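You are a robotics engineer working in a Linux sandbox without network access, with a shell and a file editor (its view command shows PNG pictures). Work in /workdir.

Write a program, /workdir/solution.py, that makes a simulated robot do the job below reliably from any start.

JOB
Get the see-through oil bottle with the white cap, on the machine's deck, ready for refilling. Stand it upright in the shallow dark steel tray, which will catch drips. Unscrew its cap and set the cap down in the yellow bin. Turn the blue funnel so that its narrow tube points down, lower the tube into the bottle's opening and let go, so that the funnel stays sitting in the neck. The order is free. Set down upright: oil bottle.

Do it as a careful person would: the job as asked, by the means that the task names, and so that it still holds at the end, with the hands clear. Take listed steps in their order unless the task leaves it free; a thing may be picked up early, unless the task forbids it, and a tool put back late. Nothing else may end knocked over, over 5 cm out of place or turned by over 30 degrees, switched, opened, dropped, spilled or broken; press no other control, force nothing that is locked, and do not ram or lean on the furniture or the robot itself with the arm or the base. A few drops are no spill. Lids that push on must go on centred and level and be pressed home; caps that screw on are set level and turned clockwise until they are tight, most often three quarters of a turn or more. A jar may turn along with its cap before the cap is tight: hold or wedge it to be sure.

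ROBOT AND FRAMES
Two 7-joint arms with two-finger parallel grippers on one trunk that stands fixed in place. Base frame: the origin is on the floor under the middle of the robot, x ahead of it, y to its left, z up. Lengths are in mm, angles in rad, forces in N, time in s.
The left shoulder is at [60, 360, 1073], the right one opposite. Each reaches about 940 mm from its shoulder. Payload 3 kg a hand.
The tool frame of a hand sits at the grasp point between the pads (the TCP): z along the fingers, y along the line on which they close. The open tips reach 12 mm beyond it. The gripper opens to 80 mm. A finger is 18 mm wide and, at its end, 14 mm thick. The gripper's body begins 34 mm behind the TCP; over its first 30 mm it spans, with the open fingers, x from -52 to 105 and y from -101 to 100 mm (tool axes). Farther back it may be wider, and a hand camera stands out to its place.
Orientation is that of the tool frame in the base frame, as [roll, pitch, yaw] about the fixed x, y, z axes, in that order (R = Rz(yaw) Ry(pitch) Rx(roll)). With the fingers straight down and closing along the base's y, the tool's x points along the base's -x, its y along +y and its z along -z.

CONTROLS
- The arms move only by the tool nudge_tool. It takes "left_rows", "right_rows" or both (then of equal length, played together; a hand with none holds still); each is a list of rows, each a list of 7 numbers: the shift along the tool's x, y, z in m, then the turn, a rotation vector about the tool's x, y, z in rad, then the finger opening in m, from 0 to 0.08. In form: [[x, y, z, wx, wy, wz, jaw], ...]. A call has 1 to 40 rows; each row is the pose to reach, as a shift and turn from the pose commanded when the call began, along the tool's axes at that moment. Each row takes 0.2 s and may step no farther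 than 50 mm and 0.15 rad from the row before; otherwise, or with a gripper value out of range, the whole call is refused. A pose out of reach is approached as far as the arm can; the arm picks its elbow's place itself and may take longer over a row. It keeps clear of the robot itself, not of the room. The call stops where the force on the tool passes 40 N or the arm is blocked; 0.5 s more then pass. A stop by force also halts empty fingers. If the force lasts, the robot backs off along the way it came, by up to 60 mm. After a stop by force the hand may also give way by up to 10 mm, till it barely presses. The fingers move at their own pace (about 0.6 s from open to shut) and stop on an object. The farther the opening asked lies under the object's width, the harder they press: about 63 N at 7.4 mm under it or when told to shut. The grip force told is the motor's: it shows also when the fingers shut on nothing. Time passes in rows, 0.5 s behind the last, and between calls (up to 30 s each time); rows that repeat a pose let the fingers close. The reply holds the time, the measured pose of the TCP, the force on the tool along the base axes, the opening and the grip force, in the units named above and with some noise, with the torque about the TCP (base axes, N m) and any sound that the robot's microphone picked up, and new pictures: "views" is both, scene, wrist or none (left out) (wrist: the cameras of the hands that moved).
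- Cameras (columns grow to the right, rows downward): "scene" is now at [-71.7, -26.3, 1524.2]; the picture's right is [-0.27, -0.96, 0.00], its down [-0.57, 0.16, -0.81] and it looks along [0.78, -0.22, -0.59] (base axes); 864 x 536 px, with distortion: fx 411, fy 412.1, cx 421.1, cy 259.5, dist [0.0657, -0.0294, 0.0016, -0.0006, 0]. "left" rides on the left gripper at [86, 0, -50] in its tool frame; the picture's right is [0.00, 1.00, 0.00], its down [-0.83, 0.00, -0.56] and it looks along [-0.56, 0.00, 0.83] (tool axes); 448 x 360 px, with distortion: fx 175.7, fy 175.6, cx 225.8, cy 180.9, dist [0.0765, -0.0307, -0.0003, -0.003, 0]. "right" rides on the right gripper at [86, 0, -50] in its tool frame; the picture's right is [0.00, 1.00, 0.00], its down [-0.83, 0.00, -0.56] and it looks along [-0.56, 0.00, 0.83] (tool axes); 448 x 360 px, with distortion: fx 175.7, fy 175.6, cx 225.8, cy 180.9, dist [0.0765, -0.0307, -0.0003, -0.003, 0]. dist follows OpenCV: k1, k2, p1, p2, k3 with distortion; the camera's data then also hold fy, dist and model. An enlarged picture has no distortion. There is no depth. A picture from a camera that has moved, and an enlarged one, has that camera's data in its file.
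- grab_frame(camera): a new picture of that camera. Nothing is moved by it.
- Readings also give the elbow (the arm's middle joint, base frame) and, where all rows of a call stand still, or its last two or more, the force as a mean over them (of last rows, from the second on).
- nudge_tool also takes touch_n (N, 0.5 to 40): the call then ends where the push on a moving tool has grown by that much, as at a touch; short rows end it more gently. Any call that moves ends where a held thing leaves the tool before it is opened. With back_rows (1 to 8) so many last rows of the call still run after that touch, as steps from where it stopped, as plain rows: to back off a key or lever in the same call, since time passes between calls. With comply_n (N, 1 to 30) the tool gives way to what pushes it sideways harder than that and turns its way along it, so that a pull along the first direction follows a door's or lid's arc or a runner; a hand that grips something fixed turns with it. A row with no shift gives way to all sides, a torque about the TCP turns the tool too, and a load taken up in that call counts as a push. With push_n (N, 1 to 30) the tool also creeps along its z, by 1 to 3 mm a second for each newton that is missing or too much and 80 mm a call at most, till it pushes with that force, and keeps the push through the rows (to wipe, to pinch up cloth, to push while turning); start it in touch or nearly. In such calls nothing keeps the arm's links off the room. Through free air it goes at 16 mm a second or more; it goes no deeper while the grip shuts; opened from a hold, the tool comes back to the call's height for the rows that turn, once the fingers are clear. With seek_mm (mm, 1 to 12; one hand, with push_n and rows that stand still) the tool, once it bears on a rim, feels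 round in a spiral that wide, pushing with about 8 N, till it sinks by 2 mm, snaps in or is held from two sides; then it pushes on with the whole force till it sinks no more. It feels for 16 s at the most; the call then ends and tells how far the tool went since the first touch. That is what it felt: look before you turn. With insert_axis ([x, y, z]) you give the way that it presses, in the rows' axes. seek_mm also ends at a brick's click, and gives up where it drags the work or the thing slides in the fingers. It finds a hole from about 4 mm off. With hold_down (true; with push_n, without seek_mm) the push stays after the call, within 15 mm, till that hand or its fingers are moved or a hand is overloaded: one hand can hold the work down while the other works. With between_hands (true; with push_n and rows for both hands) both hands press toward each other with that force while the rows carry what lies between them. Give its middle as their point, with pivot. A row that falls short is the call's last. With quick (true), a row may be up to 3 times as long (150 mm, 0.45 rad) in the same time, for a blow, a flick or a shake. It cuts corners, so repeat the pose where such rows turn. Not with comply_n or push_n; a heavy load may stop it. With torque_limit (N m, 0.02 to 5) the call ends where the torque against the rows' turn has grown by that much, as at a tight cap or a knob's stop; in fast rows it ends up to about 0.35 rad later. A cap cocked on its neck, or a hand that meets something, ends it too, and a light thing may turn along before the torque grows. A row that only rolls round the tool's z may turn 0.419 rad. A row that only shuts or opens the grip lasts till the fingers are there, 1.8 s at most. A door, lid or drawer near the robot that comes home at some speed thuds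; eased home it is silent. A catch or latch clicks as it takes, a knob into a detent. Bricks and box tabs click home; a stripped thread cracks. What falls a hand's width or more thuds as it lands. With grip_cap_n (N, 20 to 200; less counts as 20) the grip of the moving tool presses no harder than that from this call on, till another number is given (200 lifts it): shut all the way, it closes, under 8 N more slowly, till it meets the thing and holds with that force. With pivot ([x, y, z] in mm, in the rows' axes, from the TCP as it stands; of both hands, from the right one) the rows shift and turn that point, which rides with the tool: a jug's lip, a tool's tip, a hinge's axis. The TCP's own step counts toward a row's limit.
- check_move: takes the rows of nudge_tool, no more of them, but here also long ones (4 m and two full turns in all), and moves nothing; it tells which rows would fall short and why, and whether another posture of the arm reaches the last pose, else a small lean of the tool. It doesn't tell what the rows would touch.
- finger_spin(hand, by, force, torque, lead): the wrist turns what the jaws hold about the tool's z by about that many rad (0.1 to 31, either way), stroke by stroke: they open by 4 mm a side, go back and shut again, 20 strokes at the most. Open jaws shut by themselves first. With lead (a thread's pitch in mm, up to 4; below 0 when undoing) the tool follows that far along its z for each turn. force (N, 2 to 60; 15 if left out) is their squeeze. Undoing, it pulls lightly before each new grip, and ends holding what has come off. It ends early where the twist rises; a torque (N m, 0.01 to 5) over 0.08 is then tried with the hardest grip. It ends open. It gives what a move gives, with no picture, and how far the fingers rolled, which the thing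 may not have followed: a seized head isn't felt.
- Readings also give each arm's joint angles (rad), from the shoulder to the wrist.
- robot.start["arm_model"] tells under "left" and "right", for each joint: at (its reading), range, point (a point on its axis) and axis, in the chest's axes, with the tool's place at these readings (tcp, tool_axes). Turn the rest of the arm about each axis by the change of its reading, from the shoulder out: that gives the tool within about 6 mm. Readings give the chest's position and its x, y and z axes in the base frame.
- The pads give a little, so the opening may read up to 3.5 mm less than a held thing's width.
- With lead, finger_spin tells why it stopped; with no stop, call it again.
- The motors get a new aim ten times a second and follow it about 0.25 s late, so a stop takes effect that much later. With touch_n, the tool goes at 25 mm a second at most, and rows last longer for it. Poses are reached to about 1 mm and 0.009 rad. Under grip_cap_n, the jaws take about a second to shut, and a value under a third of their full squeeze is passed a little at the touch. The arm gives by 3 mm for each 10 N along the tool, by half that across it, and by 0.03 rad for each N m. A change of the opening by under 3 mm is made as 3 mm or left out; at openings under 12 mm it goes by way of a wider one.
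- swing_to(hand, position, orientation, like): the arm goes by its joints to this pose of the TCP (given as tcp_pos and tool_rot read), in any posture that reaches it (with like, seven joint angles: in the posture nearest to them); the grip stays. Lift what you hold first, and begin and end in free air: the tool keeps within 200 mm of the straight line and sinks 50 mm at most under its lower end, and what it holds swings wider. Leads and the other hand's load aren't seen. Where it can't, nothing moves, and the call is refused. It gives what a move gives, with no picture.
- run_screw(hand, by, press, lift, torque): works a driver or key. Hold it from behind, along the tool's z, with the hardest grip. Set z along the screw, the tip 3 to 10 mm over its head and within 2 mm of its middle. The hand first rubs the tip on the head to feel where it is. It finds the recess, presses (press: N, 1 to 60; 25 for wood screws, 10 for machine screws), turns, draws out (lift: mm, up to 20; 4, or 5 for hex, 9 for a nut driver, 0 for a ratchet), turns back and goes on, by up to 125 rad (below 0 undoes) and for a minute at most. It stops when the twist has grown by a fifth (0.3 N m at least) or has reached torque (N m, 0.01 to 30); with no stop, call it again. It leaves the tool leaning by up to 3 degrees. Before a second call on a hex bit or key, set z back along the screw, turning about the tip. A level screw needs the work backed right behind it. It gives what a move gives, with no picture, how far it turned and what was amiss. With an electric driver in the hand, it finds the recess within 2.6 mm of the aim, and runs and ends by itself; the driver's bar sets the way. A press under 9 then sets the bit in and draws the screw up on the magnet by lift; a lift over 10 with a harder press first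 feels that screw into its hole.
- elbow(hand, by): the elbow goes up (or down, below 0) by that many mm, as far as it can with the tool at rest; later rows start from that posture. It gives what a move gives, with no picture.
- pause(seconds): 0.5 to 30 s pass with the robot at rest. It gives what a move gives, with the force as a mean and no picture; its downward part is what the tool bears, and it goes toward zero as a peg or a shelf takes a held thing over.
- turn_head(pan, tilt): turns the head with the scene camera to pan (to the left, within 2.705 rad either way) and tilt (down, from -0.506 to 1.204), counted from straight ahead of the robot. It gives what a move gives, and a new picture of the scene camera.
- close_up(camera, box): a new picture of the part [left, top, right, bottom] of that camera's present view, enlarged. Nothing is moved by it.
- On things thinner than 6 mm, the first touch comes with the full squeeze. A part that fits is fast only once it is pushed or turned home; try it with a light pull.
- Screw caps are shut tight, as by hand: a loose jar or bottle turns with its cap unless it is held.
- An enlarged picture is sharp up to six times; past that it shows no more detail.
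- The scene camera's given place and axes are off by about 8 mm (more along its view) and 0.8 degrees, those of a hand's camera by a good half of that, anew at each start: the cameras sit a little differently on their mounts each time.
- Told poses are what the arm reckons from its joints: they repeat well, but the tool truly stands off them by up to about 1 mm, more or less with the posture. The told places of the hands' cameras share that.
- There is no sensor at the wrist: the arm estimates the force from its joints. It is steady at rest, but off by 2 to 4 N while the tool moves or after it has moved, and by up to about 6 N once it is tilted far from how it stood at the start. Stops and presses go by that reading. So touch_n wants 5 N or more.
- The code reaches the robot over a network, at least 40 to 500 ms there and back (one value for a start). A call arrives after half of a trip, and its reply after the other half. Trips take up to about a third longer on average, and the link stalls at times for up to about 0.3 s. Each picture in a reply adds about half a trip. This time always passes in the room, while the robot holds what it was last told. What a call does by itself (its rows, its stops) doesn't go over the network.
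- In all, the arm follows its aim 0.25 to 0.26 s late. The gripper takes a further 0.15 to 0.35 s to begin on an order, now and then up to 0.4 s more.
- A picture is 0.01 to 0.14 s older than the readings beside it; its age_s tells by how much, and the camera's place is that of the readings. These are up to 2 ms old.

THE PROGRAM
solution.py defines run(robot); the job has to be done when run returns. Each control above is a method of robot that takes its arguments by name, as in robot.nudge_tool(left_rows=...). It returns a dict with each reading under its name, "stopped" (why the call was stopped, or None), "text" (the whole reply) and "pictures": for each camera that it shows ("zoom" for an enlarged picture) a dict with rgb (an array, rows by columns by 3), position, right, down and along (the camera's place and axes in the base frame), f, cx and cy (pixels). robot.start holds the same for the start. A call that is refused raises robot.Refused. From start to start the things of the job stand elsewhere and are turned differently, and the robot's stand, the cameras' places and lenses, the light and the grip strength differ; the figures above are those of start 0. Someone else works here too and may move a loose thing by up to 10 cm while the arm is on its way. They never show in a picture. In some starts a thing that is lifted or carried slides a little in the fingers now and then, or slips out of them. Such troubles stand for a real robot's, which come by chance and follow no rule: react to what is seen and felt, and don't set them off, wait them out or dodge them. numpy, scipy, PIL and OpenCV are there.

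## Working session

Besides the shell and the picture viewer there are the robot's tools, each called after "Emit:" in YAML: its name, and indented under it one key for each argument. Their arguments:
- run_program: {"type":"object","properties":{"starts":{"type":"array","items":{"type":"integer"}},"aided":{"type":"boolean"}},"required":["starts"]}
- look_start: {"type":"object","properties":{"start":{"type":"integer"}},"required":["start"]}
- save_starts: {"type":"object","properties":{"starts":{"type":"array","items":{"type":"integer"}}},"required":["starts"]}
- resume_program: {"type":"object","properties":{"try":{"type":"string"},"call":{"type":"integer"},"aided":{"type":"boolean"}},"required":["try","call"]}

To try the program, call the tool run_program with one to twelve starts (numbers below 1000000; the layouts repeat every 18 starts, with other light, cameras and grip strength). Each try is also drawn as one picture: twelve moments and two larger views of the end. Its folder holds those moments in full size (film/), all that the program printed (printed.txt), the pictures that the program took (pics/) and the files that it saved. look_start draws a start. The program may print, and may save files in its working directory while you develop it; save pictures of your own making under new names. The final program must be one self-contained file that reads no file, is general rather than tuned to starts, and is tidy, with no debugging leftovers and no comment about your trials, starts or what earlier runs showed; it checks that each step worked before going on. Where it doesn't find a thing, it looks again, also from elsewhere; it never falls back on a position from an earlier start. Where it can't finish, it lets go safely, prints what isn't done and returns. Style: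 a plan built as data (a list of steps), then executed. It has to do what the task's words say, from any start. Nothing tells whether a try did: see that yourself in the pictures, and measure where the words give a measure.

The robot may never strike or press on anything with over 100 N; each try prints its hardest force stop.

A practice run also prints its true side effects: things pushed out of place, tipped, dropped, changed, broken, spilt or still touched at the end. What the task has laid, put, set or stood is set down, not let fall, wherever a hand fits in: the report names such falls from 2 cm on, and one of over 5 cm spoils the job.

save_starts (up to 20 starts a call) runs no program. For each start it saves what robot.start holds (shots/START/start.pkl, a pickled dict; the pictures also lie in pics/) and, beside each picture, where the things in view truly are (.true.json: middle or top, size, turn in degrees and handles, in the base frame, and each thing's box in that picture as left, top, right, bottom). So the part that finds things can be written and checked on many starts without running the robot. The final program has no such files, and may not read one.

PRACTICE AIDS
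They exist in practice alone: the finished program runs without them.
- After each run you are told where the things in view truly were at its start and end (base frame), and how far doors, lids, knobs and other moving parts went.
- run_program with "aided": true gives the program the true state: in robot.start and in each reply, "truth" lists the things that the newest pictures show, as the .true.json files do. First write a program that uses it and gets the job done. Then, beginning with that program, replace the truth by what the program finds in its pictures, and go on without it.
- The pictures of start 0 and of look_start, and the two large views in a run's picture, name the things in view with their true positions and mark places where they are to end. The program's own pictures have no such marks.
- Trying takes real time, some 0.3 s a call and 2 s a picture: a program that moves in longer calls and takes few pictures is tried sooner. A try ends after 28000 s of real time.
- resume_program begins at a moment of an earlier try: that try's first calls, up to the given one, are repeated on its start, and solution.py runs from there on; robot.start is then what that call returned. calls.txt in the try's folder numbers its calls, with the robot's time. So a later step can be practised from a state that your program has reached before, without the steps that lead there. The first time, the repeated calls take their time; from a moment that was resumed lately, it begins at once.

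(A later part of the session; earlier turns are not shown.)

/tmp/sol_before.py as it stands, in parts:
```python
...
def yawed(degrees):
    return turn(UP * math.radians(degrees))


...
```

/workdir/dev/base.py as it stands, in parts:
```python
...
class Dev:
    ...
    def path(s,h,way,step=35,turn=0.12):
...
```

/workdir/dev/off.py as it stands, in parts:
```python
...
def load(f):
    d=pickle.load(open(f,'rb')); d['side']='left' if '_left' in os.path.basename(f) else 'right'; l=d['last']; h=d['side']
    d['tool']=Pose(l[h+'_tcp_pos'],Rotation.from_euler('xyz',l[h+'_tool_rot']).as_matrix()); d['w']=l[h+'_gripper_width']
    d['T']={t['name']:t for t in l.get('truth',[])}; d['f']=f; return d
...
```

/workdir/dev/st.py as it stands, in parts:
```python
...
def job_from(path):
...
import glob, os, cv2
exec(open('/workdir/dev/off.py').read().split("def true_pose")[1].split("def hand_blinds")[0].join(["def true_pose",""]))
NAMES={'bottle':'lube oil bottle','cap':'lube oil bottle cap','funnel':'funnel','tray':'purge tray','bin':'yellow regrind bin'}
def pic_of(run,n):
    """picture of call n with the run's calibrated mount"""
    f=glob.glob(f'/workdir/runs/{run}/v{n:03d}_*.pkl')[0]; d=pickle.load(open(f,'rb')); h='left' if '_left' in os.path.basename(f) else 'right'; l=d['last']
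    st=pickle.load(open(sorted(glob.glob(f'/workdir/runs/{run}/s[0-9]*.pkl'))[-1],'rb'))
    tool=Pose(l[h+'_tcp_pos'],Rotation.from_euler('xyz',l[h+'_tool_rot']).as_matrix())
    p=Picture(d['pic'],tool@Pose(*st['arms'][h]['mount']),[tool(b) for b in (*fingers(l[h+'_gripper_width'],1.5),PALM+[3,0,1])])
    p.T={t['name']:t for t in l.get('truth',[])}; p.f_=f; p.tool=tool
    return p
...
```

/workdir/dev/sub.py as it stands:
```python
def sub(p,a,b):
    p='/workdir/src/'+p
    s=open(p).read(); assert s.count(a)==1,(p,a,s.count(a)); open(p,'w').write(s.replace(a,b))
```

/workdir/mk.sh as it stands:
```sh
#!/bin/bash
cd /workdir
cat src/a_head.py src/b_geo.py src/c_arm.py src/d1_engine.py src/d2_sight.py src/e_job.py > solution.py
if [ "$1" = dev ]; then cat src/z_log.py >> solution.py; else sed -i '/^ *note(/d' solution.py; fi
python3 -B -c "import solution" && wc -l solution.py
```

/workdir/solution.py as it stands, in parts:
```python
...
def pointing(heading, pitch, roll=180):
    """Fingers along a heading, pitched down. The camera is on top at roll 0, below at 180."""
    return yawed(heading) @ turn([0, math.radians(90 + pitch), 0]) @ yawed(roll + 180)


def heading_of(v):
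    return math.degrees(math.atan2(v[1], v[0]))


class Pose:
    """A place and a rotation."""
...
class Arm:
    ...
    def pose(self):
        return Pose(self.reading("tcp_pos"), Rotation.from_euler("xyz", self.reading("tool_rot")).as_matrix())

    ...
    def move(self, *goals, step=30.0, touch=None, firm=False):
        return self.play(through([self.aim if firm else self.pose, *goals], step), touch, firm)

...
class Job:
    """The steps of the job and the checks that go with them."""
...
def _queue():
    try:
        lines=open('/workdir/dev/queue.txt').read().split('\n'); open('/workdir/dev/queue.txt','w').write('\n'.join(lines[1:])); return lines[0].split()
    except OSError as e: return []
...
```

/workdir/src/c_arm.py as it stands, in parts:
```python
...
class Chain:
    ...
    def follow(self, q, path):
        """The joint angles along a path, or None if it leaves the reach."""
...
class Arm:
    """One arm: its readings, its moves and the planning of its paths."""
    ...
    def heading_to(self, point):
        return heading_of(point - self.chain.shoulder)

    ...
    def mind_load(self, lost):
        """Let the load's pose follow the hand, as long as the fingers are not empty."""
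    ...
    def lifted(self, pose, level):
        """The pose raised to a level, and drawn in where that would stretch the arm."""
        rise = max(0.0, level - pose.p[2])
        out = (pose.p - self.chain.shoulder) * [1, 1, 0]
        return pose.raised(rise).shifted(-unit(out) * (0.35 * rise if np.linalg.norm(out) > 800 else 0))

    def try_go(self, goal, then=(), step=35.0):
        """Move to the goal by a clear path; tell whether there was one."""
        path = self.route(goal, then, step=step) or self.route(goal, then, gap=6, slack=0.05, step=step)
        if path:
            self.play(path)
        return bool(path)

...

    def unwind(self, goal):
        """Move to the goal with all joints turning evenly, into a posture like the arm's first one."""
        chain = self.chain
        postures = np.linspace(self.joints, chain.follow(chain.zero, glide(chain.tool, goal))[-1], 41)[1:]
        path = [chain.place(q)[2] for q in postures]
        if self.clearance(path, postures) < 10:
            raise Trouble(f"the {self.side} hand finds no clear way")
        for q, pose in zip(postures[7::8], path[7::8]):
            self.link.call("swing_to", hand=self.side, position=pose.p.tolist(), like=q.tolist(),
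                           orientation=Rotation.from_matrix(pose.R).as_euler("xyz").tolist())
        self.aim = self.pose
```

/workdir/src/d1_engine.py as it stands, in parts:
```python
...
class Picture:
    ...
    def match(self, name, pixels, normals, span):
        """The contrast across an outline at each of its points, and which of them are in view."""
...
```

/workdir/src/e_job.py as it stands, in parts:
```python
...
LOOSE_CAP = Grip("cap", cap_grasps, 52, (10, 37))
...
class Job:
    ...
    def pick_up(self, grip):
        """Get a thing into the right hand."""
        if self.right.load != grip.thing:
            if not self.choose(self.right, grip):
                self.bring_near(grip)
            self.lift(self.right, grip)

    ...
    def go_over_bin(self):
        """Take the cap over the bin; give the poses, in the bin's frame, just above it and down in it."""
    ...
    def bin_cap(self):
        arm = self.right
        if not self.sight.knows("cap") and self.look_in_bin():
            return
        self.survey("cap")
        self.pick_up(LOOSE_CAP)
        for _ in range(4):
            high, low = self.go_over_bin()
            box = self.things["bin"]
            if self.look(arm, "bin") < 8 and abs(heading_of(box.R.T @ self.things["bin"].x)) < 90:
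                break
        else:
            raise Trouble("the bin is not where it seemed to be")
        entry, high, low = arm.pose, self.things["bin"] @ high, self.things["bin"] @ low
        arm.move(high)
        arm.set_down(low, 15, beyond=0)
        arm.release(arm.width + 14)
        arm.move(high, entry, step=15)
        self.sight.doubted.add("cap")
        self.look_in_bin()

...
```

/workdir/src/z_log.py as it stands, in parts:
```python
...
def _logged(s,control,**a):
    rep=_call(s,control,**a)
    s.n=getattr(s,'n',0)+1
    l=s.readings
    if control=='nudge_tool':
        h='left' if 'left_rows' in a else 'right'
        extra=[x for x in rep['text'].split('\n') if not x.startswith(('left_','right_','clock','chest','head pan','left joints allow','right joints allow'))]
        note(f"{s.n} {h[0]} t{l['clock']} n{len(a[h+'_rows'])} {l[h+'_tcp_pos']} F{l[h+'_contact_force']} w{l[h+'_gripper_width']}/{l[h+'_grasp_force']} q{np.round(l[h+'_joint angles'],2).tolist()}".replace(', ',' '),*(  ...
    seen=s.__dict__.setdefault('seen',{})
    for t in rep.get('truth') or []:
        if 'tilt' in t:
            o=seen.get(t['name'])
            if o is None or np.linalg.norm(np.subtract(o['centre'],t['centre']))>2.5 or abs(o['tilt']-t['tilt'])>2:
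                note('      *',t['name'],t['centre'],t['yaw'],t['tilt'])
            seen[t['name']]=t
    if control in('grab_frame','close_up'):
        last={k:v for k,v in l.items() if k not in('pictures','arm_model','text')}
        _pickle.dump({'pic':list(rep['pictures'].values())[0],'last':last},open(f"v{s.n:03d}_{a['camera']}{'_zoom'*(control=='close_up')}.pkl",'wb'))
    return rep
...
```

Emit:
run_program:
  starts: [272,273,274,275,276,277,278,279,280,281,282,283]
  aided: true

```text
start 272: the program ran to its end; ended at 329 s after 140 calls; force stops 0; side effects: none; picture: runs/036_start272/film.png
truly, at the start (base frame, mm): lube oil bottle middle [939.0, -290.0, 959.0], turned -178.0 degrees; purge tray middle [822.0, 140.0, 880.0], turned 82.0 degrees; yellow regrind bin middle [835.0, -487.0, 910.0], turned -174.0 degrees; funnel middle [762.0, -88.0, 922.0], turned -30.0 degrees; oil bottle top [939.0, -290.0, 864.0], turned -178.0 degrees
truly, at the end (base frame, mm): lube oil bottle middle [750.0, 100.0, 963.0], turned -144.0 degrees; purge tray middle [822.0, 140.0, 880.0], turned 82.0 degrees; yellow regrind bin middle [835.0, -487.0, 910.0], turned -174.0 degrees; funnel middle [752.0, 110.0, 1070.0], turned 80.0 degrees; oil bottle top [750.0, 100.0, 868.0], turned -144.0 degrees
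truly, parts that move: injection unit slides from 0 (shut) to 240 (open) mm: 0 at the start, 0 to 0 on the way, 0 at the end
Done.

start 273: the program ran to its end; ended at 342 s after 138 calls; force stops 0; side effects: none; picture: runs/036_start273/film.png
truly, at the start (base frame, mm): lube oil bottle middle [889.0, -321.0, 959.0], turned -75.0 degrees; purge tray middle [838.0, 87.0, 880.0], turned -85.0 degrees; yellow regrind bin middle [727.0, -504.0, 910.0], turned -37.0 degrees; funnel middle [760.0, -120.0, 922.0], turned -90.0 degrees; oil bottle top [889.0, -321.0, 864.0], turned -75.0 degrees
truly, at the end (base frame, mm): lube oil bottle middle [789.0, 52.0, 963.0], turned -48.0 degrees; purge tray middle [838.0, 87.0, 880.0], turned -85.0 degrees; yellow regrind bin middle [727.0, -504.0, 910.0], turned -37.0 degrees; funnel middle [789.0, 62.0, 1070.0], turned 91.0 degrees; oil bottle top [789.0, 52.0, 868.0], turned -48.0 degrees; lube oil bottle cap middle [702.0, -552.0, 872.0], turned -129.0 degrees; work gloves middle [768.0, 398.0, 873.0], turned -85.0 degrees
truly, parts that move: injection unit slides from 0 (shut) to 240 (open) mm: 0 at the start, 0 to 0 on the way, 0 at the end
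Done.

start 274: the program ran to its end; ended at 289 s after 139 calls; force stops 0; side effects: none; picture: runs/036_start274/film.png
truly, at the start (base frame, mm): lube oil bottle middle [749.0, -203.0, 959.0], turned -124.0 degrees; purge tray middle [792.0, 147.0, 880.0], turned 85.0 degrees; yellow regrind bin middle [878.0, -424.0, 910.0], turned -161.0 degrees; funnel middle [810.0, -70.0, 922.0], turned -90.0 degrees; oil bottle top [749.0, -203.0, 864.0], turned -124.0 degrees; lube oil bottle cap middle [749.0, -203.0, 1053.0], turned -124.0 degrees
truly, at the end (base frame, mm): lube oil bottle middle [753.0, 105.0, 963.0], turned -105.0 degrees; purge tray middle [792.0, 147.0, 880.0], turned 85.0 degrees; yellow regrind bin middle [878.0, -424.0, 910.0], turned -161.0 degrees; funnel middle [752.0, 115.0, 1070.0], turned 91.0 degrees; oil bottle top [753.0, 105.0, 868.0], turned -105.0 degrees
Done.

start 275: the program ran to its end; ended at 319 s after 138 calls; force stops 0; side effects: none; picture: runs/036_start275/film.png
truly, at the start (base frame, mm): lube oil bottle middle [793.0, -277.0, 959.0], turned -95.0 degrees; purge tray middle [840.0, 150.0, 880.0], turned 0.0 degrees; yellow regrind bin middle [804.0, -458.0, 910.0], turned 115.0 degrees; funnel middle [945.0, -158.0, 922.0], turned -136.0 degrees; oil bottle top [793.0, -277.0, 864.0], turned -95.0 degrees; lube oil bottle cap middle [793.0, -277.0, 1053.0], turned -95.0 degrees
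truly, at the end (base frame, mm): lube oil bottle middle [796.0, 56.0, 963.0], turned -66.0 degrees; purge tray middle [840.0, 150.0, 880.0], turned 0.0 degrees; yellow regrind bin middle [804.0, -458.0, 910.0], turned 115.0 degrees; funnel middle [786.0, 55.0, 1070.0], turned -179.0 degrees; oil bottle top [796.0, 56.0, 868.0], turned -66.0 degrees
truly, parts that move: injection unit slides from 0 (shut) to 240 (open) mm: 0 at the start, 0 to 0 on the way, 0 at the end
Done.

start 276: the program ran to its end; ended at 329 s after 137 calls; force stops 0; side effects: none; picture: runs/036_start276/film.png
truly, at the start (base frame, mm): lube oil bottle middle [767.0, -259.0, 959.0], turned 117.0 degrees; purge tray middle [836.0, 69.0, 880.0], turned -117.0 degrees; yellow regrind bin middle [893.0, -429.0, 910.0], turned -83.0 degrees; funnel middle [933.0, -174.0, 922.0], turned 4.0 degrees; oil bottle top [767.0, -259.0, 864.0], turned 117.0 degrees; lube oil bottle cap middle [767.0, -259.0, 1053.0], turned 117.0 degrees
truly, at the end (base frame, mm): lube oil bottle middle [781.0, 34.0, 963.0], turned 133.0 degrees; purge tray middle [836.0, 69.0, 880.0], turned -117.0 degrees; yellow regrind bin middle [893.0, -429.0, 910.0], turned -83.0 degrees; funnel middle [789.0, 40.0, 1070.0], turned 43.0 degrees; oil bottle top [781.0, 34.0, 868.0], turned 133.0 degrees
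truly, parts that move: injection unit slides from 0 (shut) to 240 (open) mm: 0 at the start, 0 to 0 on the way, 0 at the end
Done.

start 277: the program ran to its end; ended at 292 s after 131 calls; force stops 0; side effects: none; picture: runs/036_start277/film.png
truly, at the start (base frame, mm): lube oil bottle middle [675.0, -261.0, 959.0], turned -45.0 degrees; purge tray middle [772.0, 174.0, 880.0], turned -95.0 degrees; yellow regrind bin middle [832.0, -497.0, 910.0], turned 50.0 degrees; funnel middle [900.0, -158.0, 922.0], turned 94.0 degrees; oil bottle top [675.0, -261.0, 864.0], turned -45.0 degrees; lube oil bottle cap middle [675.0, -261.0, 1053.0], turned -45.0 degrees
truly, at the end (base frame, mm): lube oil bottle middle [730.0, 135.0, 963.0], turned -24.0 degrees; purge tray middle [772.0, 174.0, 880.0], turned -95.0 degrees; yellow regrind bin middle [832.0, -497.0, 910.0], turned 50.0 degrees; funnel middle [735.0, 126.0, 1070.0], turned -62.0 degrees; oil bottle top [730.0, 135.0, 868.0], turned -24.0 degrees; work gloves middle [768.0, 448.0, 873.0], turned -85.0 degrees
truly, parts that move: injection unit slides from 0 (shut) to 240 (open) mm: 0 at the start, 0 to 0 on the way, 0 at the end
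Done.

start 278: the program ran to its end; ended at 757 s after 216 calls; force stops 0; side effects: oil bottle/cap on the floor; picture: runs/036_start278/film.png
truly, at the start (base frame, mm): lube oil bottle middle [909.0, -129.0, 959.0], turned -6.0 degrees; purge tray middle [790.0, 150.0, 880.0], turned 0.0 degrees; yellow regrind bin middle [805.0, -499.0, 910.0], turned -74.0 degrees; funnel middle [760.0, -70.0, 922.0], turned -90.0 degrees; oil bottle top [909.0, -129.0, 864.0], turned -6.0 degrees; lube oil bottle cap middle [909.0, -129.0, 1053.0], turned -6.0 degrees
truly, at the end (base frame, mm): lube oil bottle middle [741.0, 129.0, 963.0], turned 10.0 degrees; purge tray middle [790.0, 150.0, 880.0], turned 0.0 degrees; yellow regrind bin middle [805.0, -499.0, 910.0], turned -74.0 degrees; funnel middle [731.0, 126.0, 1070.0], turned -165.0 degrees; oil bottle top [741.0, 129.0, 868.0], turned 10.0 degrees; work gloves middle [768.0, 448.0, 873.0], turned -85.0 degrees
truly, parts that move: injection unit slides from 0 (shut) to 240 (open) mm: 0 at the start, 0 to 0 on the way, 0 at the end
While trying to set the cap down in the bin: the cap has slipped out of the right hand.
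While trying to set the cap down in the bin: cannot find the cap.
While trying to set the cap down in the bin: cannot find the cap.
While trying to set the cap down in the bin: cannot find the cap.
While trying to set the cap down in the bin: cannot find the cap.
Not done: set the cap down in the bin.

start 279: the program ran to its end; ended at 326 s after 138 calls; force stops 0; side effects: none; picture: runs/036_start279/film.png
truly, at the start (base frame, mm): lube oil bottle middle [692.0, -79.0, 959.0], turned 68.0 degrees; purge tray middle [851.0, 109.0, 880.0], turned -86.0 degrees; yellow regrind bin middle [744.0, -347.0, 910.0], turned -5.0 degrees; funnel middle [877.0, -119.0, 922.0], turned -29.0 degrees; oil bottle top [692.0, -79.0, 864.0], turned 68.0 degrees; lube oil bottle cap middle [692.0, -79.0, 1053.0], turned 68.0 degrees
truly, at the end (base frame, mm): lube oil bottle middle [772.0, 75.0, 963.0], turned 67.0 degrees; purge tray middle [851.0, 109.0, 880.0], turned -86.0 degrees; yellow regrind bin middle [744.0, -347.0, 910.0], turned -5.0 degrees; funnel middle [774.0, 84.0, 1070.0], turned 78.0 degrees; oil bottle top [772.0, 75.0, 868.0], turned 67.0 degrees; work gloves middle [768.0, 448.0, 873.0], turned -85.0 degrees
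truly, parts that move: injection unit slides from 0 (shut) to 240 (open) mm: 0 at the start, 0 to 0 on the way, 0 at the end
Done.

start 280: the program ran to its end; ended at 292 s after 139 calls; force stops 0; side effects: none; picture: runs/036_start280/film.png
truly, at the start (base frame, mm): lube oil bottle middle [900.0, -132.0, 959.0], turned 120.0 degrees; purge tray middle [760.0, 165.0, 880.0], turned -81.0 degrees; yellow regrind bin middle [742.0, -408.0, 910.0], turned 124.0 degrees; funnel middle [760.0, -70.0, 922.0], turned -90.0 degrees; oil bottle top [900.0, -132.0, 864.0], turned 120.0 degrees
truly, at the end (base frame, mm): lube oil bottle middle [730.0, 147.0, 963.0], turned 144.0 degrees; purge tray middle [760.0, 165.0, 880.0], turned -81.0 degrees; yellow regrind bin middle [742.0, -408.0, 910.0], turned 124.0 degrees; funnel middle [720.0, 146.0, 1070.0], turned -175.0 degrees; oil bottle top [730.0, 147.0, 868.0], turned 144.0 degrees; work gloves middle [768.0, 448.0, 873.0], turned -85.0 degrees
truly, parts that move: injection unit slides from 0 (shut) to 240 (open) mm: 0 at the start, 0 to 0 on the way, 0 at the end
Done.

start 281: the program ran to its end; ended at 304 s after 138 calls; force stops 0; side effects: none; picture: runs/036_start281/film.png
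truly, at the start (base frame, mm): lube oil bottle middle [743.0, -326.0, 959.0], turned -16.0 degrees; purge tray middle [790.0, 200.0, 880.0], turned 0.0 degrees; yellow regrind bin middle [760.0, -529.0, 910.0], turned 32.0 degrees; funnel middle [766.0, -135.0, 922.0], turned 118.0 degrees; oil bottle top [743.0, -326.0, 864.0], turned -16.0 degrees; lube oil bottle cap middle [743.0, -326.0, 1053.0], turned -16.0 degrees
truly, at the end (base frame, mm): lube oil bottle middle [742.0, 123.0, 963.0], turned 19.0 degrees; purge tray middle [790.0, 200.0, 880.0], turned 0.0 degrees; yellow regrind bin middle [760.0, -529.0, 910.0], turned 32.0 degrees; funnel middle [744.0, 113.0, 1070.0], turned -77.0 degrees; oil bottle top [742.0, 123.0, 868.0], turned 19.0 degrees; lube oil bottle cap middle [729.0, -557.0, 881.0], turned -49.0 degrees; work gloves middle [768.0, 498.0, 873.0], turned -85.0 degrees
Done.

start 282: the program ran to its end; ended at 311 s after 139 calls; force stops 0; side effects: none; picture: runs/036_start282/film.png
truly, at the start (base frame, mm): lube oil bottle middle [948.0, -171.0, 959.0], turned 87.0 degrees; purge tray middle [891.0, 176.0, 880.0], turned -87.0 degrees; yellow regrind bin middle [828.0, -356.0, 910.0], turned 97.0 degrees; funnel middle [810.0, -20.0, 922.0], turned -90.0 degrees; oil bottle top [948.0, -171.0, 864.0], turned 87.0 degrees
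truly, at the end (base frame, mm): lube oil bottle middle [796.0, 125.0, 963.0], turned 109.0 degrees; purge tray middle [891.0, 176.0, 880.0], turned -87.0 degrees; yellow regrind bin middle [828.0, -356.0, 910.0], turned 97.0 degrees; funnel middle [786.0, 125.0, 1070.0], turned 178.0 degrees; oil bottle top [796.0, 125.0, 868.0], turned 109.0 degrees
truly, parts that move: injection unit slides from 0 (shut) to 240 (open) mm: 0 at the start, 0 to 0 on the way, 0 at the end
Done.

start 283: the program ran to its end; ended at 296 s after 133 calls; force stops 0; side effects: none; picture: runs/036_start283/film.png
truly, at the start (base frame, mm): lube oil bottle middle [778.0, -368.0, 959.0], turned -9.0 degrees; purge tray middle [840.0, 150.0, 880.0], turned 0.0 degrees; yellow regrind bin middle [941.0, -451.0, 910.0], turned 79.0 degrees; funnel middle [941.0, -236.0, 922.0], turned 39.0 degrees; oil bottle top [778.0, -368.0, 864.0], turned -9.0 degrees; lube oil bottle cap middle [778.0, -368.0, 1053.0], turned -9.0 degrees
truly, at the end (base frame, mm): lube oil bottle middle [792.0, 60.0, 963.0], turned 21.0 degrees; purge tray middle [840.0, 150.0, 880.0], turned 0.0 degrees; yellow regrind bin middle [941.0, -451.0, 910.0], turned 80.0 degrees; funnel middle [802.0, 62.0, 1070.0], turned 9.0 degrees; oil bottle top [792.0, 60.0, 868.0], turned 21.0 degrees
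truly, parts that move: injection unit slides from 0 (shut) to 240 (open) mm: 0 at the start, 0 to 0 on the way, 0 at the end
Done.
```

```bash
cd /workdir; awk '/== set the cap/{f=1} f' runs/036_start278/log.txt | cut -c1-260 | head -14; grep -B8 "== set the cap" runs/036_start278/log.txt | head -12 | cut -c1-200; grep -h BAD runs/036*/log.txt | cut -c1-150
```

```text
== set the cap down in the bin
80 r t204.0 n18 [774.8 -281.6 1061.2] F[-1.1 1.1 0.8] w0.0/51.5 q[-0.44 0.63 0.6 1.37 0.17 1.2 -0.25] >> heard: thud stopped in row 13 (right hand): the held thing left the tool; the commanded pose is now the measured one
TROUBLE the cap has slipped out of the right hand
81 r t206.1 n4 [775.0 -281.8 1060.8] F[-0.6 0.8 0.7] w7.9/0.1 q[-0.44 0.63 0.6 1.37 0.17 1.2 -0.25] >> heard: thud, thud
82 r t208.1 n4 [775.0 -281.7 1060.8] F[-0.5 0.7 0.7] w20.2/0.0 q[-0.44 0.63 0.6 1.37 0.17 1.2 -0.25]
83 r t210.1 n4 [775.0 -281.7 1060.7] F[-0.5 0.7 0.7] w32.0/0.0 q[-0.44 0.63 0.6 1.37 0.17 1.2 -0.25]
84 r t212.2 n4 [775.0 -281.7 1060.8] F[-0.6 0.7 0.7] w43.9/0.1 q[-0.44 0.63 0.6 1.37 0.17 1.2 -0.25]
85 l t213.8 n4 [559.7 400.5 1249.1] F[0.2 1.5 -0.3] w79.6/0.1 q[-0.02 -0.3 -0.06 1.98 -0.0 1.28 -0.07]
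86 r t216.5 n9 [559.6 -400.8 1250.2] F[-0.6 0.9 -0.8] w43.9/0.1 q[-0.63 -0.33 0.45 1.97 0.19 1.3 -0.22]
87 l t217.5 n1 [559.8 400.2 1250.0] F[-0.1 0.5 -1.8] w79.6/0.0 q[-0.02 -0.3 -0.06 1.98 -0.0 1.28 -0.07]
cpu 9.3
== set the cap down in the bin
88 r t221.6 n15 [805.0 -458.6 1021.8] F[2.1 1.2 -1.3] w43.9/0.0 q[-0.29 0.78 0.49 1.17 -0.95 1.43 -1.26]
   89 see bin x1 ok q1.06/0.00 n1 [ 806.3 -497.2  859.9] tilt 0.0 yaw 106 err [ 1.3  1.8 -0.1] dtilt 0.0
      * lube oil bottle cap [740.0, 130.0, 1088.0] -79.0 0
75 r t181.1 n2 [729.5 122.4 1129.4] F[1.3 1.0 0.2] w32.4/67.9 q[0.01 0.75 0.81 1.31 -0.02 0.63 -0.75]
      * lube oil bottle cap [730.0, 123.0, 1125.0] -79.0 0
76 l t183.1 n4 [737.9 139.0 956.5] F[-1.4 1.2 -3.4] w79.6/0.1 q[0.05 0.63 0.04 1.82 1.86 1.24 0.66]
77 l t185.5 n8 [712.1 209.5 961.9] F[-1.4 1.9 -0.9] w79.6/0.0 q[-0.04 0.55 -0.01 1.94 1.78 1.35 0.64]
   78 see bottle x1 ok q1.04/0.00 n1 [742.1 130.  864.1] tilt 0.1 yaw 21 err [0.9 0.8 0.1] dtilt 0.1
79 l t191.5 n22 [560.2 401.0 1249.6] F[0.5 0.2 -2.0] w79.6/0.0 q[-0.02 -0.3 -0.06 1.98 -0.0 1.28 -0.07]
cpu 1.3
== set the cap down in the bin
--
81 r t206.1 n4 [775.0 -281.8 1060.8] F[-0.6 0.8 0.7] w7.9/0.1 q[-0.44 0.63 0.6 1.37 0.17 1.2 -0.25] >> heard: thud, thud
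82 r t208.1 n4 [775.0 -281.7 1060.8] F[-0.5 0.7 0.7] w20.2/0.0 q[-0.44 0.63 0.6 1.37 0.17 1.2 -0.25]
   31 see tray x1 ok q0.89/0.45 n6 [832.1  85.4 860. ] tilt 0.0 yaw 95 err [-5.9 -1.6  0. ] dtilt 0.0 BAD
   19 see tray x3 ok q0.88/0.77 n15 [840.9  65.5 860. ] tilt 0.0 yaw 63 err [ 4.9 -3.5 -0. ] dtilt 0.0 BAD
   31 see tray x1 ok q1.01/0.00 n1 [838.1 156.1 859.9] tilt 0.0 yaw -0 err [-1.9  6.1 -0.1] dtilt 0.0 BAD
```

View /workdir/runs/036_start278/film.png

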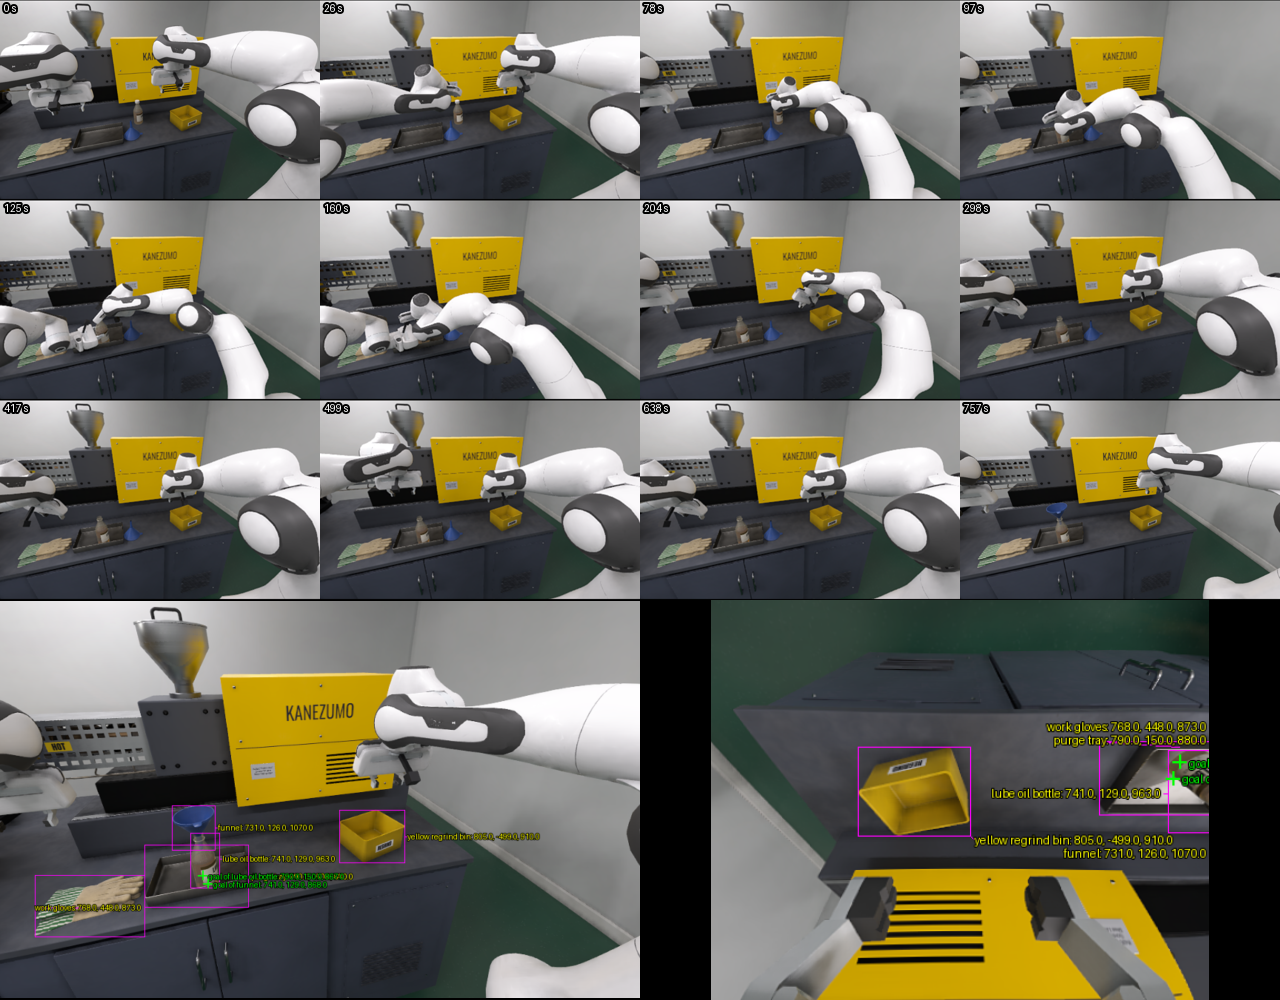

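```bash
cd /workdir; cat > dev/droptest.py <<'E'

def run(robot):
    import pickle
    q=_queue()
    tilt,z,spin=map(float,q)
    d=pickle.load(open('/workdir/runs/036_start278/s079.pkl','rb')); d0=pickle.load(open('/workdir/runs/036_start278/s000.pkl','rb'))
    now=dict(robot.start); robot.start=d0['readings']
    job=Job(robot); job.link.readings.update(now); job.things.update({k:Pose(*v) for k,v in d['things'].items()})
    for a in job.arms: a.aim=a.pose; a.jaw=d['arms'][a.side]['jaw']
    r=job.right; R=r.pose.R
    h=heading_of(r.pose.z)
    R=pointing(h-30+spin,45+tilt)
    r.move(Pose([770,-50,1130],R)); r.move(Pose([790,-200,z],R))
    rows=[[*(r.pose.R.T@np.array([0,-0.035*k,0])),0,0,0,0.0 if k<1 else 0.045] for k in range(1,6)]
    robot.nudge_tool(right_rows=rows); robot.pause(seconds=4)
    rep=robot.nudge_tool(right_rows=[[0,0,-0.04,0,0,0,0.045]],views='both')
    print(q,[ (t['centre'],t['tilt']) for t in rep['truth'] if t['name'].endswith('cap')])
E
./mk.sh dev; cat dev/droptest.py >> solution.py; printf '0 1090 0\n0 1090 15\n0 1090 -15\n0 1060 7\n30 1090 0\n30 1090 15\n30 1090 -15\n30 1060 7\n' > dev/queue.txt; ls runs/036_start278/s0*
```

```text
1548 solution.py
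runs/036_start278/s000.pkl
runs/036_start278/s013.pkl
runs/036_start278/s038.pkl
runs/036_start278/s079.pkl
runs/036_start278/s080.pkl
runs/036_start278/s087.pkl
```

Emit:
resume_program:
  try: "036_start278"
  call: 79
  aided: true

```text
start 278: the program ran to its end; ended at 204 s after 5 calls; force stops 0; side effects: none; picture: runs/037_start278/film.png
truly, at the start (base frame, mm): lube oil bottle middle [909.0, -129.0, 959.0], turned -6.0 degrees; purge tray middle [790.0, 150.0, 880.0], turned 0.0 degrees; yellow regrind bin middle [805.0, -499.0, 910.0], turned -74.0 degrees; funnel middle [760.0, -70.0, 922.0], turned -90.0 degrees; oil bottle top [909.0, -129.0, 864.0], turned -6.0 degrees; lube oil bottle cap middle [909.0, -129.0, 1053.0], turned -6.0 degrees
truly, at the end (base frame, mm): lube oil bottle middle [741.0, 129.0, 963.0], turned 10.0 degrees; purge tray middle [790.0, 150.0, 880.0], turned 0.0 degrees; yellow regrind bin middle [805.0, -499.0, 910.0], turned -74.0 degrees; funnel middle [760.0, -70.0, 922.0], turned -90.0 degrees; oil bottle top [741.0, 129.0, 868.0], turned 10.0 degrees; lube oil bottle cap middle [803.0, -283.0, 868.0], turned 145.0 degrees; work gloves middle [768.0, 448.0, 873.0], turned -85.0 degrees
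truly, parts that move: injection unit slides from 0 (shut) to 240 (open) mm: 0 at the start, 0 to 0 on the way, 0 at the end
['0', '1090', '0'] [([803.0, -283.0, 868.0], 180)]
```

Emit:
resume_program:
  try: "036_start278"
  call: 79
  aided: true

```text
start 278: the program ran to its end; ended at 205 s after 5 calls; force stops 0; side effects: none; picture: runs/038_start278/film.png
truly, at the start (base frame, mm): lube oil bottle middle [909.0, -129.0, 959.0], turned -6.0 degrees; purge tray middle [790.0, 150.0, 880.0], turned 0.0 degrees; yellow regrind bin middle [805.0, -499.0, 910.0], turned -74.0 degrees; funnel middle [760.0, -70.0, 922.0], turned -90.0 degrees; oil bottle top [909.0, -129.0, 864.0], turned -6.0 degrees; lube oil bottle cap middle [909.0, -129.0, 1053.0], turned -6.0 degrees
truly, at the end (base frame, mm): lube oil bottle middle [741.0, 129.0, 963.0], turned 10.0 degrees; purge tray middle [790.0, 150.0, 880.0], turned 0.0 degrees; yellow regrind bin middle [805.0, -499.0, 910.0], turned -74.0 degrees; funnel middle [760.0, -70.0, 922.0], turned -90.0 degrees; oil bottle top [741.0, 129.0, 868.0], turned 10.0 degrees; lube oil bottle cap middle [800.0, -199.0, 868.0], turned -104.0 degrees; work gloves middle [768.0, 448.0, 873.0], turned -85.0 degrees
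truly, parts that move: injection unit slides from 0 (shut) to 240 (open) mm: 0 at the start, 0 to 0 on the way, 0 at the end
['0', '1090', '15'] [([800.0, -199.0, 868.0], 0)]
```

Emit:
resume_program:
  try: "036_start278"
  call: 79
  aided: true

```text
start 278: the program ran to its end; ended at 204 s after 5 calls; force stops 0; side effects: none; picture: runs/039_start278/film.png
truly, at the start (base frame, mm): lube oil bottle middle [909.0, -129.0, 959.0], turned -6.0 degrees; purge tray middle [790.0, 150.0, 880.0], turned 0.0 degrees; yellow regrind bin middle [805.0, -499.0, 910.0], turned -74.0 degrees; funnel middle [760.0, -70.0, 922.0], turned -90.0 degrees; oil bottle top [909.0, -129.0, 864.0], turned -6.0 degrees; lube oil bottle cap middle [909.0, -129.0, 1053.0], turned -6.0 degrees
truly, at the end (base frame, mm): lube oil bottle middle [741.0, 129.0, 963.0], turned 10.0 degrees; purge tray middle [790.0, 150.0, 880.0], turned 0.0 degrees; yellow regrind bin middle [805.0, -499.0, 910.0], turned -74.0 degrees; funnel middle [760.0, -70.0, 922.0], turned -90.0 degrees; oil bottle top [741.0, 129.0, 868.0], turned 10.0 degrees; lube oil bottle cap middle [791.0, -256.0, 868.0], turned -128.0 degrees; work gloves middle [768.0, 448.0, 873.0], turned -85.0 degrees
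truly, parts that move: injection unit slides from 0 (shut) to 240 (open) mm: 0 at the start, 0 to 0 on the way, 0 at the end
['0', '1090', '-15'] [([791.0, -256.0, 868.0], 0)]
```

Emit:
resume_program:
  try: "036_start278"
  call: 79
  aided: true

```text
start 278: the program ran to its end; ended at 205 s after 5 calls; force stops 0; side effects: none; picture: runs/040_start278/film.png
truly, at the start (base frame, mm): lube oil bottle middle [909.0, -129.0, 959.0], turned -6.0 degrees; purge tray middle [790.0, 150.0, 880.0], turned 0.0 degrees; yellow regrind bin middle [805.0, -499.0, 910.0], turned -74.0 degrees; funnel middle [760.0, -70.0, 922.0], turned -90.0 degrees; oil bottle top [909.0, -129.0, 864.0], turned -6.0 degrees; lube oil bottle cap middle [909.0, -129.0, 1053.0], turned -6.0 degrees
truly, at the end (base frame, mm): lube oil bottle middle [741.0, 129.0, 963.0], turned 10.0 degrees; purge tray middle [790.0, 150.0, 880.0], turned 0.0 degrees; yellow regrind bin middle [805.0, -499.0, 910.0], turned -74.0 degrees; funnel middle [760.0, -70.0, 922.0], turned -90.0 degrees; oil bottle top [741.0, 129.0, 868.0], turned 10.0 degrees; lube oil bottle cap middle [995.0, -362.0, 868.0], turned -131.0 degrees; work gloves middle [768.0, 448.0, 873.0], turned -85.0 degrees
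truly, parts that move: injection unit slides from 0 (shut) to 240 (open) mm: 0 at the start, 0 to 0 on the way, 0 at the end
['0', '1060', '7'] [([995.0, -362.0, 868.0], 180)]
```

Emit:
resume_program:
  try: "036_start278"
  call: 79
  aided: true

```text
start 278: the program ran to its end; ended at 204 s after 5 calls; force stops 0; side effects: none; picture: runs/041_start278/film.png
truly, at the start (base frame, mm): lube oil bottle middle [909.0, -129.0, 959.0], turned -6.0 degrees; purge tray middle [790.0, 150.0, 880.0], turned 0.0 degrees; yellow regrind bin middle [805.0, -499.0, 910.0], turned -74.0 degrees; funnel middle [760.0, -70.0, 922.0], turned -90.0 degrees; oil bottle top [909.0, -129.0, 864.0], turned -6.0 degrees; lube oil bottle cap middle [909.0, -129.0, 1053.0], turned -6.0 degrees
truly, at the end (base frame, mm): lube oil bottle middle [741.0, 129.0, 963.0], turned 10.0 degrees; purge tray middle [790.0, 150.0, 880.0], turned 0.0 degrees; yellow regrind bin middle [805.0, -499.0, 910.0], turned -74.0 degrees; funnel middle [760.0, -70.0, 922.0], turned -90.0 degrees; oil bottle top [741.0, 129.0, 868.0], turned 10.0 degrees; lube oil bottle cap middle [656.0, -243.0, 868.0], turned 130.0 degrees; work gloves middle [768.0, 448.0, 873.0], turned -85.0 degrees
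truly, parts that move: injection unit slides from 0 (shut) to 240 (open) mm: 0 at the start, 0 to 0 on the way, 0 at the end
['30', '1090', '0'] [([656.0, -243.0, 868.0], 180)]
```

Emit:
resume_program:
  try: "036_start278"
  call: 79
  aided: true

```text
start 278: the program ran to its end; ended at 204 s after 5 calls; force stops 0; side effects: none; picture: runs/042_start278/film.png
truly, at the start (base frame, mm): lube oil bottle middle [909.0, -129.0, 959.0], turned -6.0 degrees; purge tray middle [790.0, 150.0, 880.0], turned 0.0 degrees; yellow regrind bin middle [805.0, -499.0, 910.0], turned -74.0 degrees; funnel middle [760.0, -70.0, 922.0], turned -90.0 degrees; oil bottle top [909.0, -129.0, 864.0], turned -6.0 degrees; lube oil bottle cap middle [909.0, -129.0, 1053.0], turned -6.0 degrees
truly, at the end (base frame, mm): lube oil bottle middle [741.0, 129.0, 963.0], turned 10.0 degrees; purge tray middle [790.0, 150.0, 880.0], turned 0.0 degrees; yellow regrind bin middle [805.0, -499.0, 910.0], turned -74.0 degrees; funnel middle [760.0, -70.0, 922.0], turned -90.0 degrees; oil bottle top [741.0, 129.0, 868.0], turned 10.0 degrees; lube oil bottle cap middle [702.0, -238.0, 868.0], turned 110.0 degrees; work gloves middle [768.0, 448.0, 873.0], turned -85.0 degrees
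truly, parts that move: injection unit slides from 0 (shut) to 240 (open) mm: 0 at the start, 0 to 0 on the way, 0 at the end
['30', '1090', '15'] [([702.0, -238.0, 868.0], 180)]
```

Emit:
resume_program:
  try: "036_start278"
  call: 79
  aided: true

```text
start 278: the program ran to its end; ended at 204 s after 5 calls; force stops 0; side effects: none; picture: runs/043_start278/film.png
truly, at the start (base frame, mm): lube oil bottle middle [909.0, -129.0, 959.0], turned -6.0 degrees; purge tray middle [790.0, 150.0, 880.0], turned 0.0 degrees; yellow regrind bin middle [805.0, -499.0, 910.0], turned -74.0 degrees; funnel middle [760.0, -70.0, 922.0], turned -90.0 degrees; oil bottle top [909.0, -129.0, 864.0], turned -6.0 degrees; lube oil bottle cap middle [909.0, -129.0, 1053.0], turned -6.0 degrees
truly, at the end (base frame, mm): lube oil bottle middle [741.0, 129.0, 963.0], turned 10.0 degrees; purge tray middle [790.0, 150.0, 880.0], turned 0.0 degrees; yellow regrind bin middle [805.0, -499.0, 910.0], turned -74.0 degrees; funnel middle [760.0, -70.0, 922.0], turned -90.0 degrees; oil bottle top [741.0, 129.0, 868.0], turned 10.0 degrees; lube oil bottle cap middle [631.0, -297.0, 868.0], turned -50.0 degrees; work gloves middle [768.0, 448.0, 873.0], turned -85.0 degrees
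truly, parts that move: injection unit slides from 0 (shut) to 240 (open) mm: 0 at the start, 0 to 0 on the way, 0 at the end
['30', '1090', '-15'] [([631.0, -297.0, 868.0], 180)]
```

Emit:
resume_program:
  try: "036_start278"
  call: 79
  aided: true

```text
start 278: the program ran to its end; ended at 204 s after 5 calls; force stops 0; side effects: none; picture: runs/044_start278/film.png
truly, at the start (base frame, mm): lube oil bottle middle [909.0, -129.0, 959.0], turned -6.0 degrees; purge tray middle [790.0, 150.0, 880.0], turned 0.0 degrees; yellow regrind bin middle [805.0, -499.0, 910.0], turned -74.0 degrees; funnel middle [760.0, -70.0, 922.0], turned -90.0 degrees; oil bottle top [909.0, -129.0, 864.0], turned -6.0 degrees; lube oil bottle cap middle [909.0, -129.0, 1053.0], turned -6.0 degrees
truly, at the end (base frame, mm): lube oil bottle middle [741.0, 129.0, 963.0], turned 10.0 degrees; purge tray middle [790.0, 150.0, 880.0], turned 0.0 degrees; yellow regrind bin middle [805.0, -499.0, 910.0], turned -74.0 degrees; funnel middle [760.0, -70.0, 922.0], turned -90.0 degrees; oil bottle top [741.0, 129.0, 868.0], turned 10.0 degrees; lube oil bottle cap middle [650.0, -436.0, 868.0], turned -119.0 degrees; work gloves middle [768.0, 448.0, 873.0], turned -85.0 degrees
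truly, parts that move: injection unit slides from 0 (shut) to 240 (open) mm: 0 at the start, 0 to 0 on the way, 0 at the end
['30', '1060', '7'] [([650.0, -436.0, 868.0], 0)]
```

```bash
cd /workdir; : > dev/queue.txt; python3 -B - <<'E'
import sys; sys.path.insert(0,'dev')
from sub import sub
sub('e_job.py','''        self.pick_up(LOOSE_CAP)
        for _ in range(4):
''','''        self.pick_up(LOOSE_CAP)
        arm.carry_level(self.things["bin"].p, 1070)
        for _ in range(4):
''')
sub('c_arm.py','''    def unwind(self, goal):
''','''    def carry_level(self, place, level):
        """Take the load over a place without tilting it, if there is a way: a thing that falls flat does not roll."""
        swing = yawed(self.heading_to(place) - self.heading_to(self.pose.p))
        self.try_go(self.lifted(Pose(place, swing @ self.pose.R), level))

    def unwind(self, goal):
''')
E
./mk.sh dev
cat > dev/tbin.py <<'E'
import sys,glob,re,time; sys.path.insert(0,'/workdir/dev')
from st import *
np.set_printoptions(precision=1,suppress=True,linewidth=200)
def fake_play(s,path,touch=None,firm=False):
    q=s.chain.follow(s.joints,path)[-1]; p=path[-1]
    s.link.readings.update({s.side+'_tcp_pos':p.p,s.side+'_tool_rot':Rotation.from_matrix(p.R).as_euler('xyz'),s.side+'_joint angles':q})
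    s.log.append((len(path),p.p,round(max(x.p[2] for x in path))))
    s.mind_load(False)
S.Arm.play=fake_play
for d in sorted(glob.glob('runs/03[16]_start*')):
    lines=open(d+'/log.txt').read().split('\n')
    k=lines.index('== set the cap down in the bin'); n=max(int(m[1]) for l in lines[:k] if (m:=re.match(r'(\d+) [lr] t',l)))
    out=[]
    for lv in (0,1):
        job=job_from(f'{d}/s{n:03d}.pkl'); r=job.right; r.log=[]; t=time.time()
        if lv: r.carry_level(job.things['bin'].p,1070)
        try:
            high,low=job.go_over_bin(); out.append((round(low(r.inhand.p)[2]),r.log,round(time.time()-t,1)))
        except Trouble as e: out.append(e)
    print(d[5:],job.things['bin'].p[:2],round(job.things['machine'].p[0]),*out)
E
python3 -B dev/tbin.py 2>&1 | sed 's/array//g'
```

```text
1554 solution.py
031_start222 [ 892.  -431.1] 1011 (45, [(15, ([ 850.9, -475.6, 1028.2]), 1123)], 5.0) (45, [(13, ([ 818.9, -424.9, 1070. ]), 1125), (9, ([ 850.9, -475.6, 1028.2]), 1065)], 4.6)
031_start223 [ 830.6 -499.3] 959 (45, [(18, ([ 844. , -455.7, 1029.4]), 1124)], 5.6) (45, [(19, ([ 830.6, -499.3, 1070. ]), 1126), (9, ([ 844. , -455.7, 1029.4]), 1065)], 5.5)
031_start224 [ 803.7 -499.5] 961 (40, [(17, ([ 794.1, -464.8, 1029.4]), 1124)], 6.8) (40, [(18, ([ 803.7, -499.5, 1070. ]), 1126), (10, ([ 794.1, -464.8, 1029.4]), 1066)], 6.8)
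031_start225 [ 740.7 -348.6] 961 (42, [(14, ([ 784.8, -394.7, 1034. ]), 1123)], 9.0) (42, [(12, ([ 740.7, -348.6, 1070. ]), 1125), (10, ([ 784.8, -394.7, 1034. ]), 1066)], 8.8)
031_start226 [ 740.8 -408.5] 960 (42, [(18, ([ 732.6, -471.8, 1033.8]), 1124)], 9.0) (42, [(16, ([ 740.8, -408.5, 1070. ]), 1126), (10, ([ 732.6, -471.8, 1033.8]), 1066)], 8.8)
031_start227 [ 761.  -530.6] 962 (40, [(20, ([ 730.6, -549.7, 1029.4]), 1125)], 7.8) (40, [(19, ([ 761. , -530.6, 1070. ]), 1126), (12, ([ 730.6, -549.7, 1029.4]), 1067)], 8.0)
031_start228 [ 827.5 -358.1] 1012 (44, [(14, ([ 822.6, -316.4, 1029.5]), 1122)], 6.5) (44, [(14, ([ 827.5, -358.1, 1070. ]), 1125), (11, ([ 822.6, -316.4, 1029.5]), 1066)], 6.5)
031_start229 [ 944.3 -453.5] 1017 (58, [(15, ([ 935.9, -410.5, 1029.5]), 1123)], 1.8) (58, [(15, ([ 871.3, -445.8, 1070. ]), 1126), (5, ([ 935.9, -410.5, 1029.5]), 1062)], 1.8)
031_start230 [ 920.3 -593.1] 1059 (73, [(18, ([ 885.1, -573. , 1019.6]), 1124)], 2.3) (73, [(18, ([ 849.5, -573.9, 1070. ]), 1127), (7, ([ 885.1, -573. , 1019.6]), 1063)], 2.1)
031_start231 [ 915.7 -463.5] 1006 (69, [(16, ([ 869.6, -467.2, 1018.6]), 1123)], 2.9) (69, [(15, ([ 842.8, -454.7, 1070. ]), 1126), (8, ([ 869.6, -467.2, 1018.6]), 1064)], 2.8)
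031_start232 [ 836.7 -449.8] 958 (45, [(17, ([ 851.4, -408.7, 1029.3]), 1124)], 5.8) (45, [(18, ([ 836.7, -449.8, 1070. ]), 1126), (9, ([ 851.4, -408.7, 1029.3]), 1065)], 6.4)
031_start233 [ 803.1 -560.5] 1009 (40, [(19, ([ 805.3, -596.4, 1029.4]), 1124)], 8.0) (40, [(18, ([ 803.1, -560.5, 1070. ]), 1126), (9, ([ 805.3, -596.4, 1029.4]), 1065)], 8.4)
036_start272 [ 835.5 -489.5] 1012 (40, [(27, ([ 861. , -484.6, 1029.4]), 1126)], 8.4) (40, [(17, ([ 835.5, -489.5, 1070. ]), 1127), (21, ([ 861. , -484.6, 1029.4]), 1068)], 10.0)
036_start273 [ 726.5 -505.1] 961 (42, [(17, ([ 723. , -539.9, 1029.5]), 1124)], 14.1) (42, [(16, ([ 726.5, -505.1, 1070. ]), 1126), (9, ([ 723. , -539.9, 1029.5]), 1066)], 15.4)
036_start274 [ 877.5 -426.4] 1012 (45, [(18, ([ 891.6, -386.2, 1028.1]), 1124)], 7.6) (45, [(15, ([ 804.3, -420.5, 1070. ]), 1126), (13, ([ 891.6, -386.2, 1028.1]), 1067)], 7.2)
036_start275 [ 804.6 -459.7] 1012 (40, [(16, ([ 820.1, -492.2, 1029.5]), 1124)], 8.8) (40, [(15, ([ 804.6, -459.7, 1070. ]), 1126), (9, ([ 820.1, -492.2, 1029.5]), 1066)], 9.9)
036_start276 [ 893.3 -430.9] 1009 (45, [(15, ([ 852. , -475.3, 1028.3]), 1123)], 6.3) (45, [(14, ([ 820.2, -424.6, 1070. ]), 1126), (9, ([ 852. , -475.3, 1028.3]), 1065)], 6.4)
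036_start277 [ 831.  -499.5] 962 (45, [(18, ([ 844.5, -455.9, 1029.2]), 1124)], 6.8) (45, [(19, ([ 831. , -499.5, 1070. ]), 1127), (9, ([ 844.5, -455.9, 1029.2]), 1065)], 6.3)
036_start278 [ 804.8 -501.7] 961 (40, [(18, ([ 795.1, -467.1, 1029.6]), 1124)], 7.7) (40, [(19, ([ 804.8, -501.7, 1070. ]), 1127), (10, ([ 795.1, -467.1, 1029.6]), 1066)], 10.5)
036_start279 [ 743.5 -346.5] 959 (42, [(14, ([ 787.8, -392.4, 1034.1]), 1123)], 13.7) (42, [(12, ([ 743.5, -346.5, 1070. ]), 1125), (10, ([ 787.8, -392.4, 1034.1]), 1066)], 12.9)
036_start280 [ 741.5 -409.7] 960 (42, [(18, ([ 733.2, -472.9, 1034. ]), 1125)], 10.4) (42, [(16, ([ 741.5, -409.7, 1070. ]), 1126), (10, ([ 733.2, -472.9, 1034. ]), 1066)], 10.3)
036_start281 [ 757.8 -531.4] 961 (40, [(20, ([ 727.2, -550.5, 1029.5]), 1125)], 12.9) (40, [(19, ([ 757.8, -531.4, 1070. ]), 1126), (12, ([ 727.2, -550.5, 1029.5]), 1067)], 13.3)
036_start282 [ 825.7 -356.7] 1005 (44, [(14, ([ 820.7, -315. , 1029.4]), 1122)], 11.0) (44, [(14, ([ 825.7, -356.7, 1070. ]), 1125), (11, ([ 820.7, -315. , 1029.4]), 1066)], 11.0)
036_start283 [ 939.7 -451.8] 1008 (56, [(16, ([ 899. , -481.2, 1029.7]), 1123)], 3.1) (56, [(15, ([ 866.6, -444.2, 1070. ]), 1125), (9, ([ 899. , -481.2, 1029.7]), 1066)], 2.7)
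```

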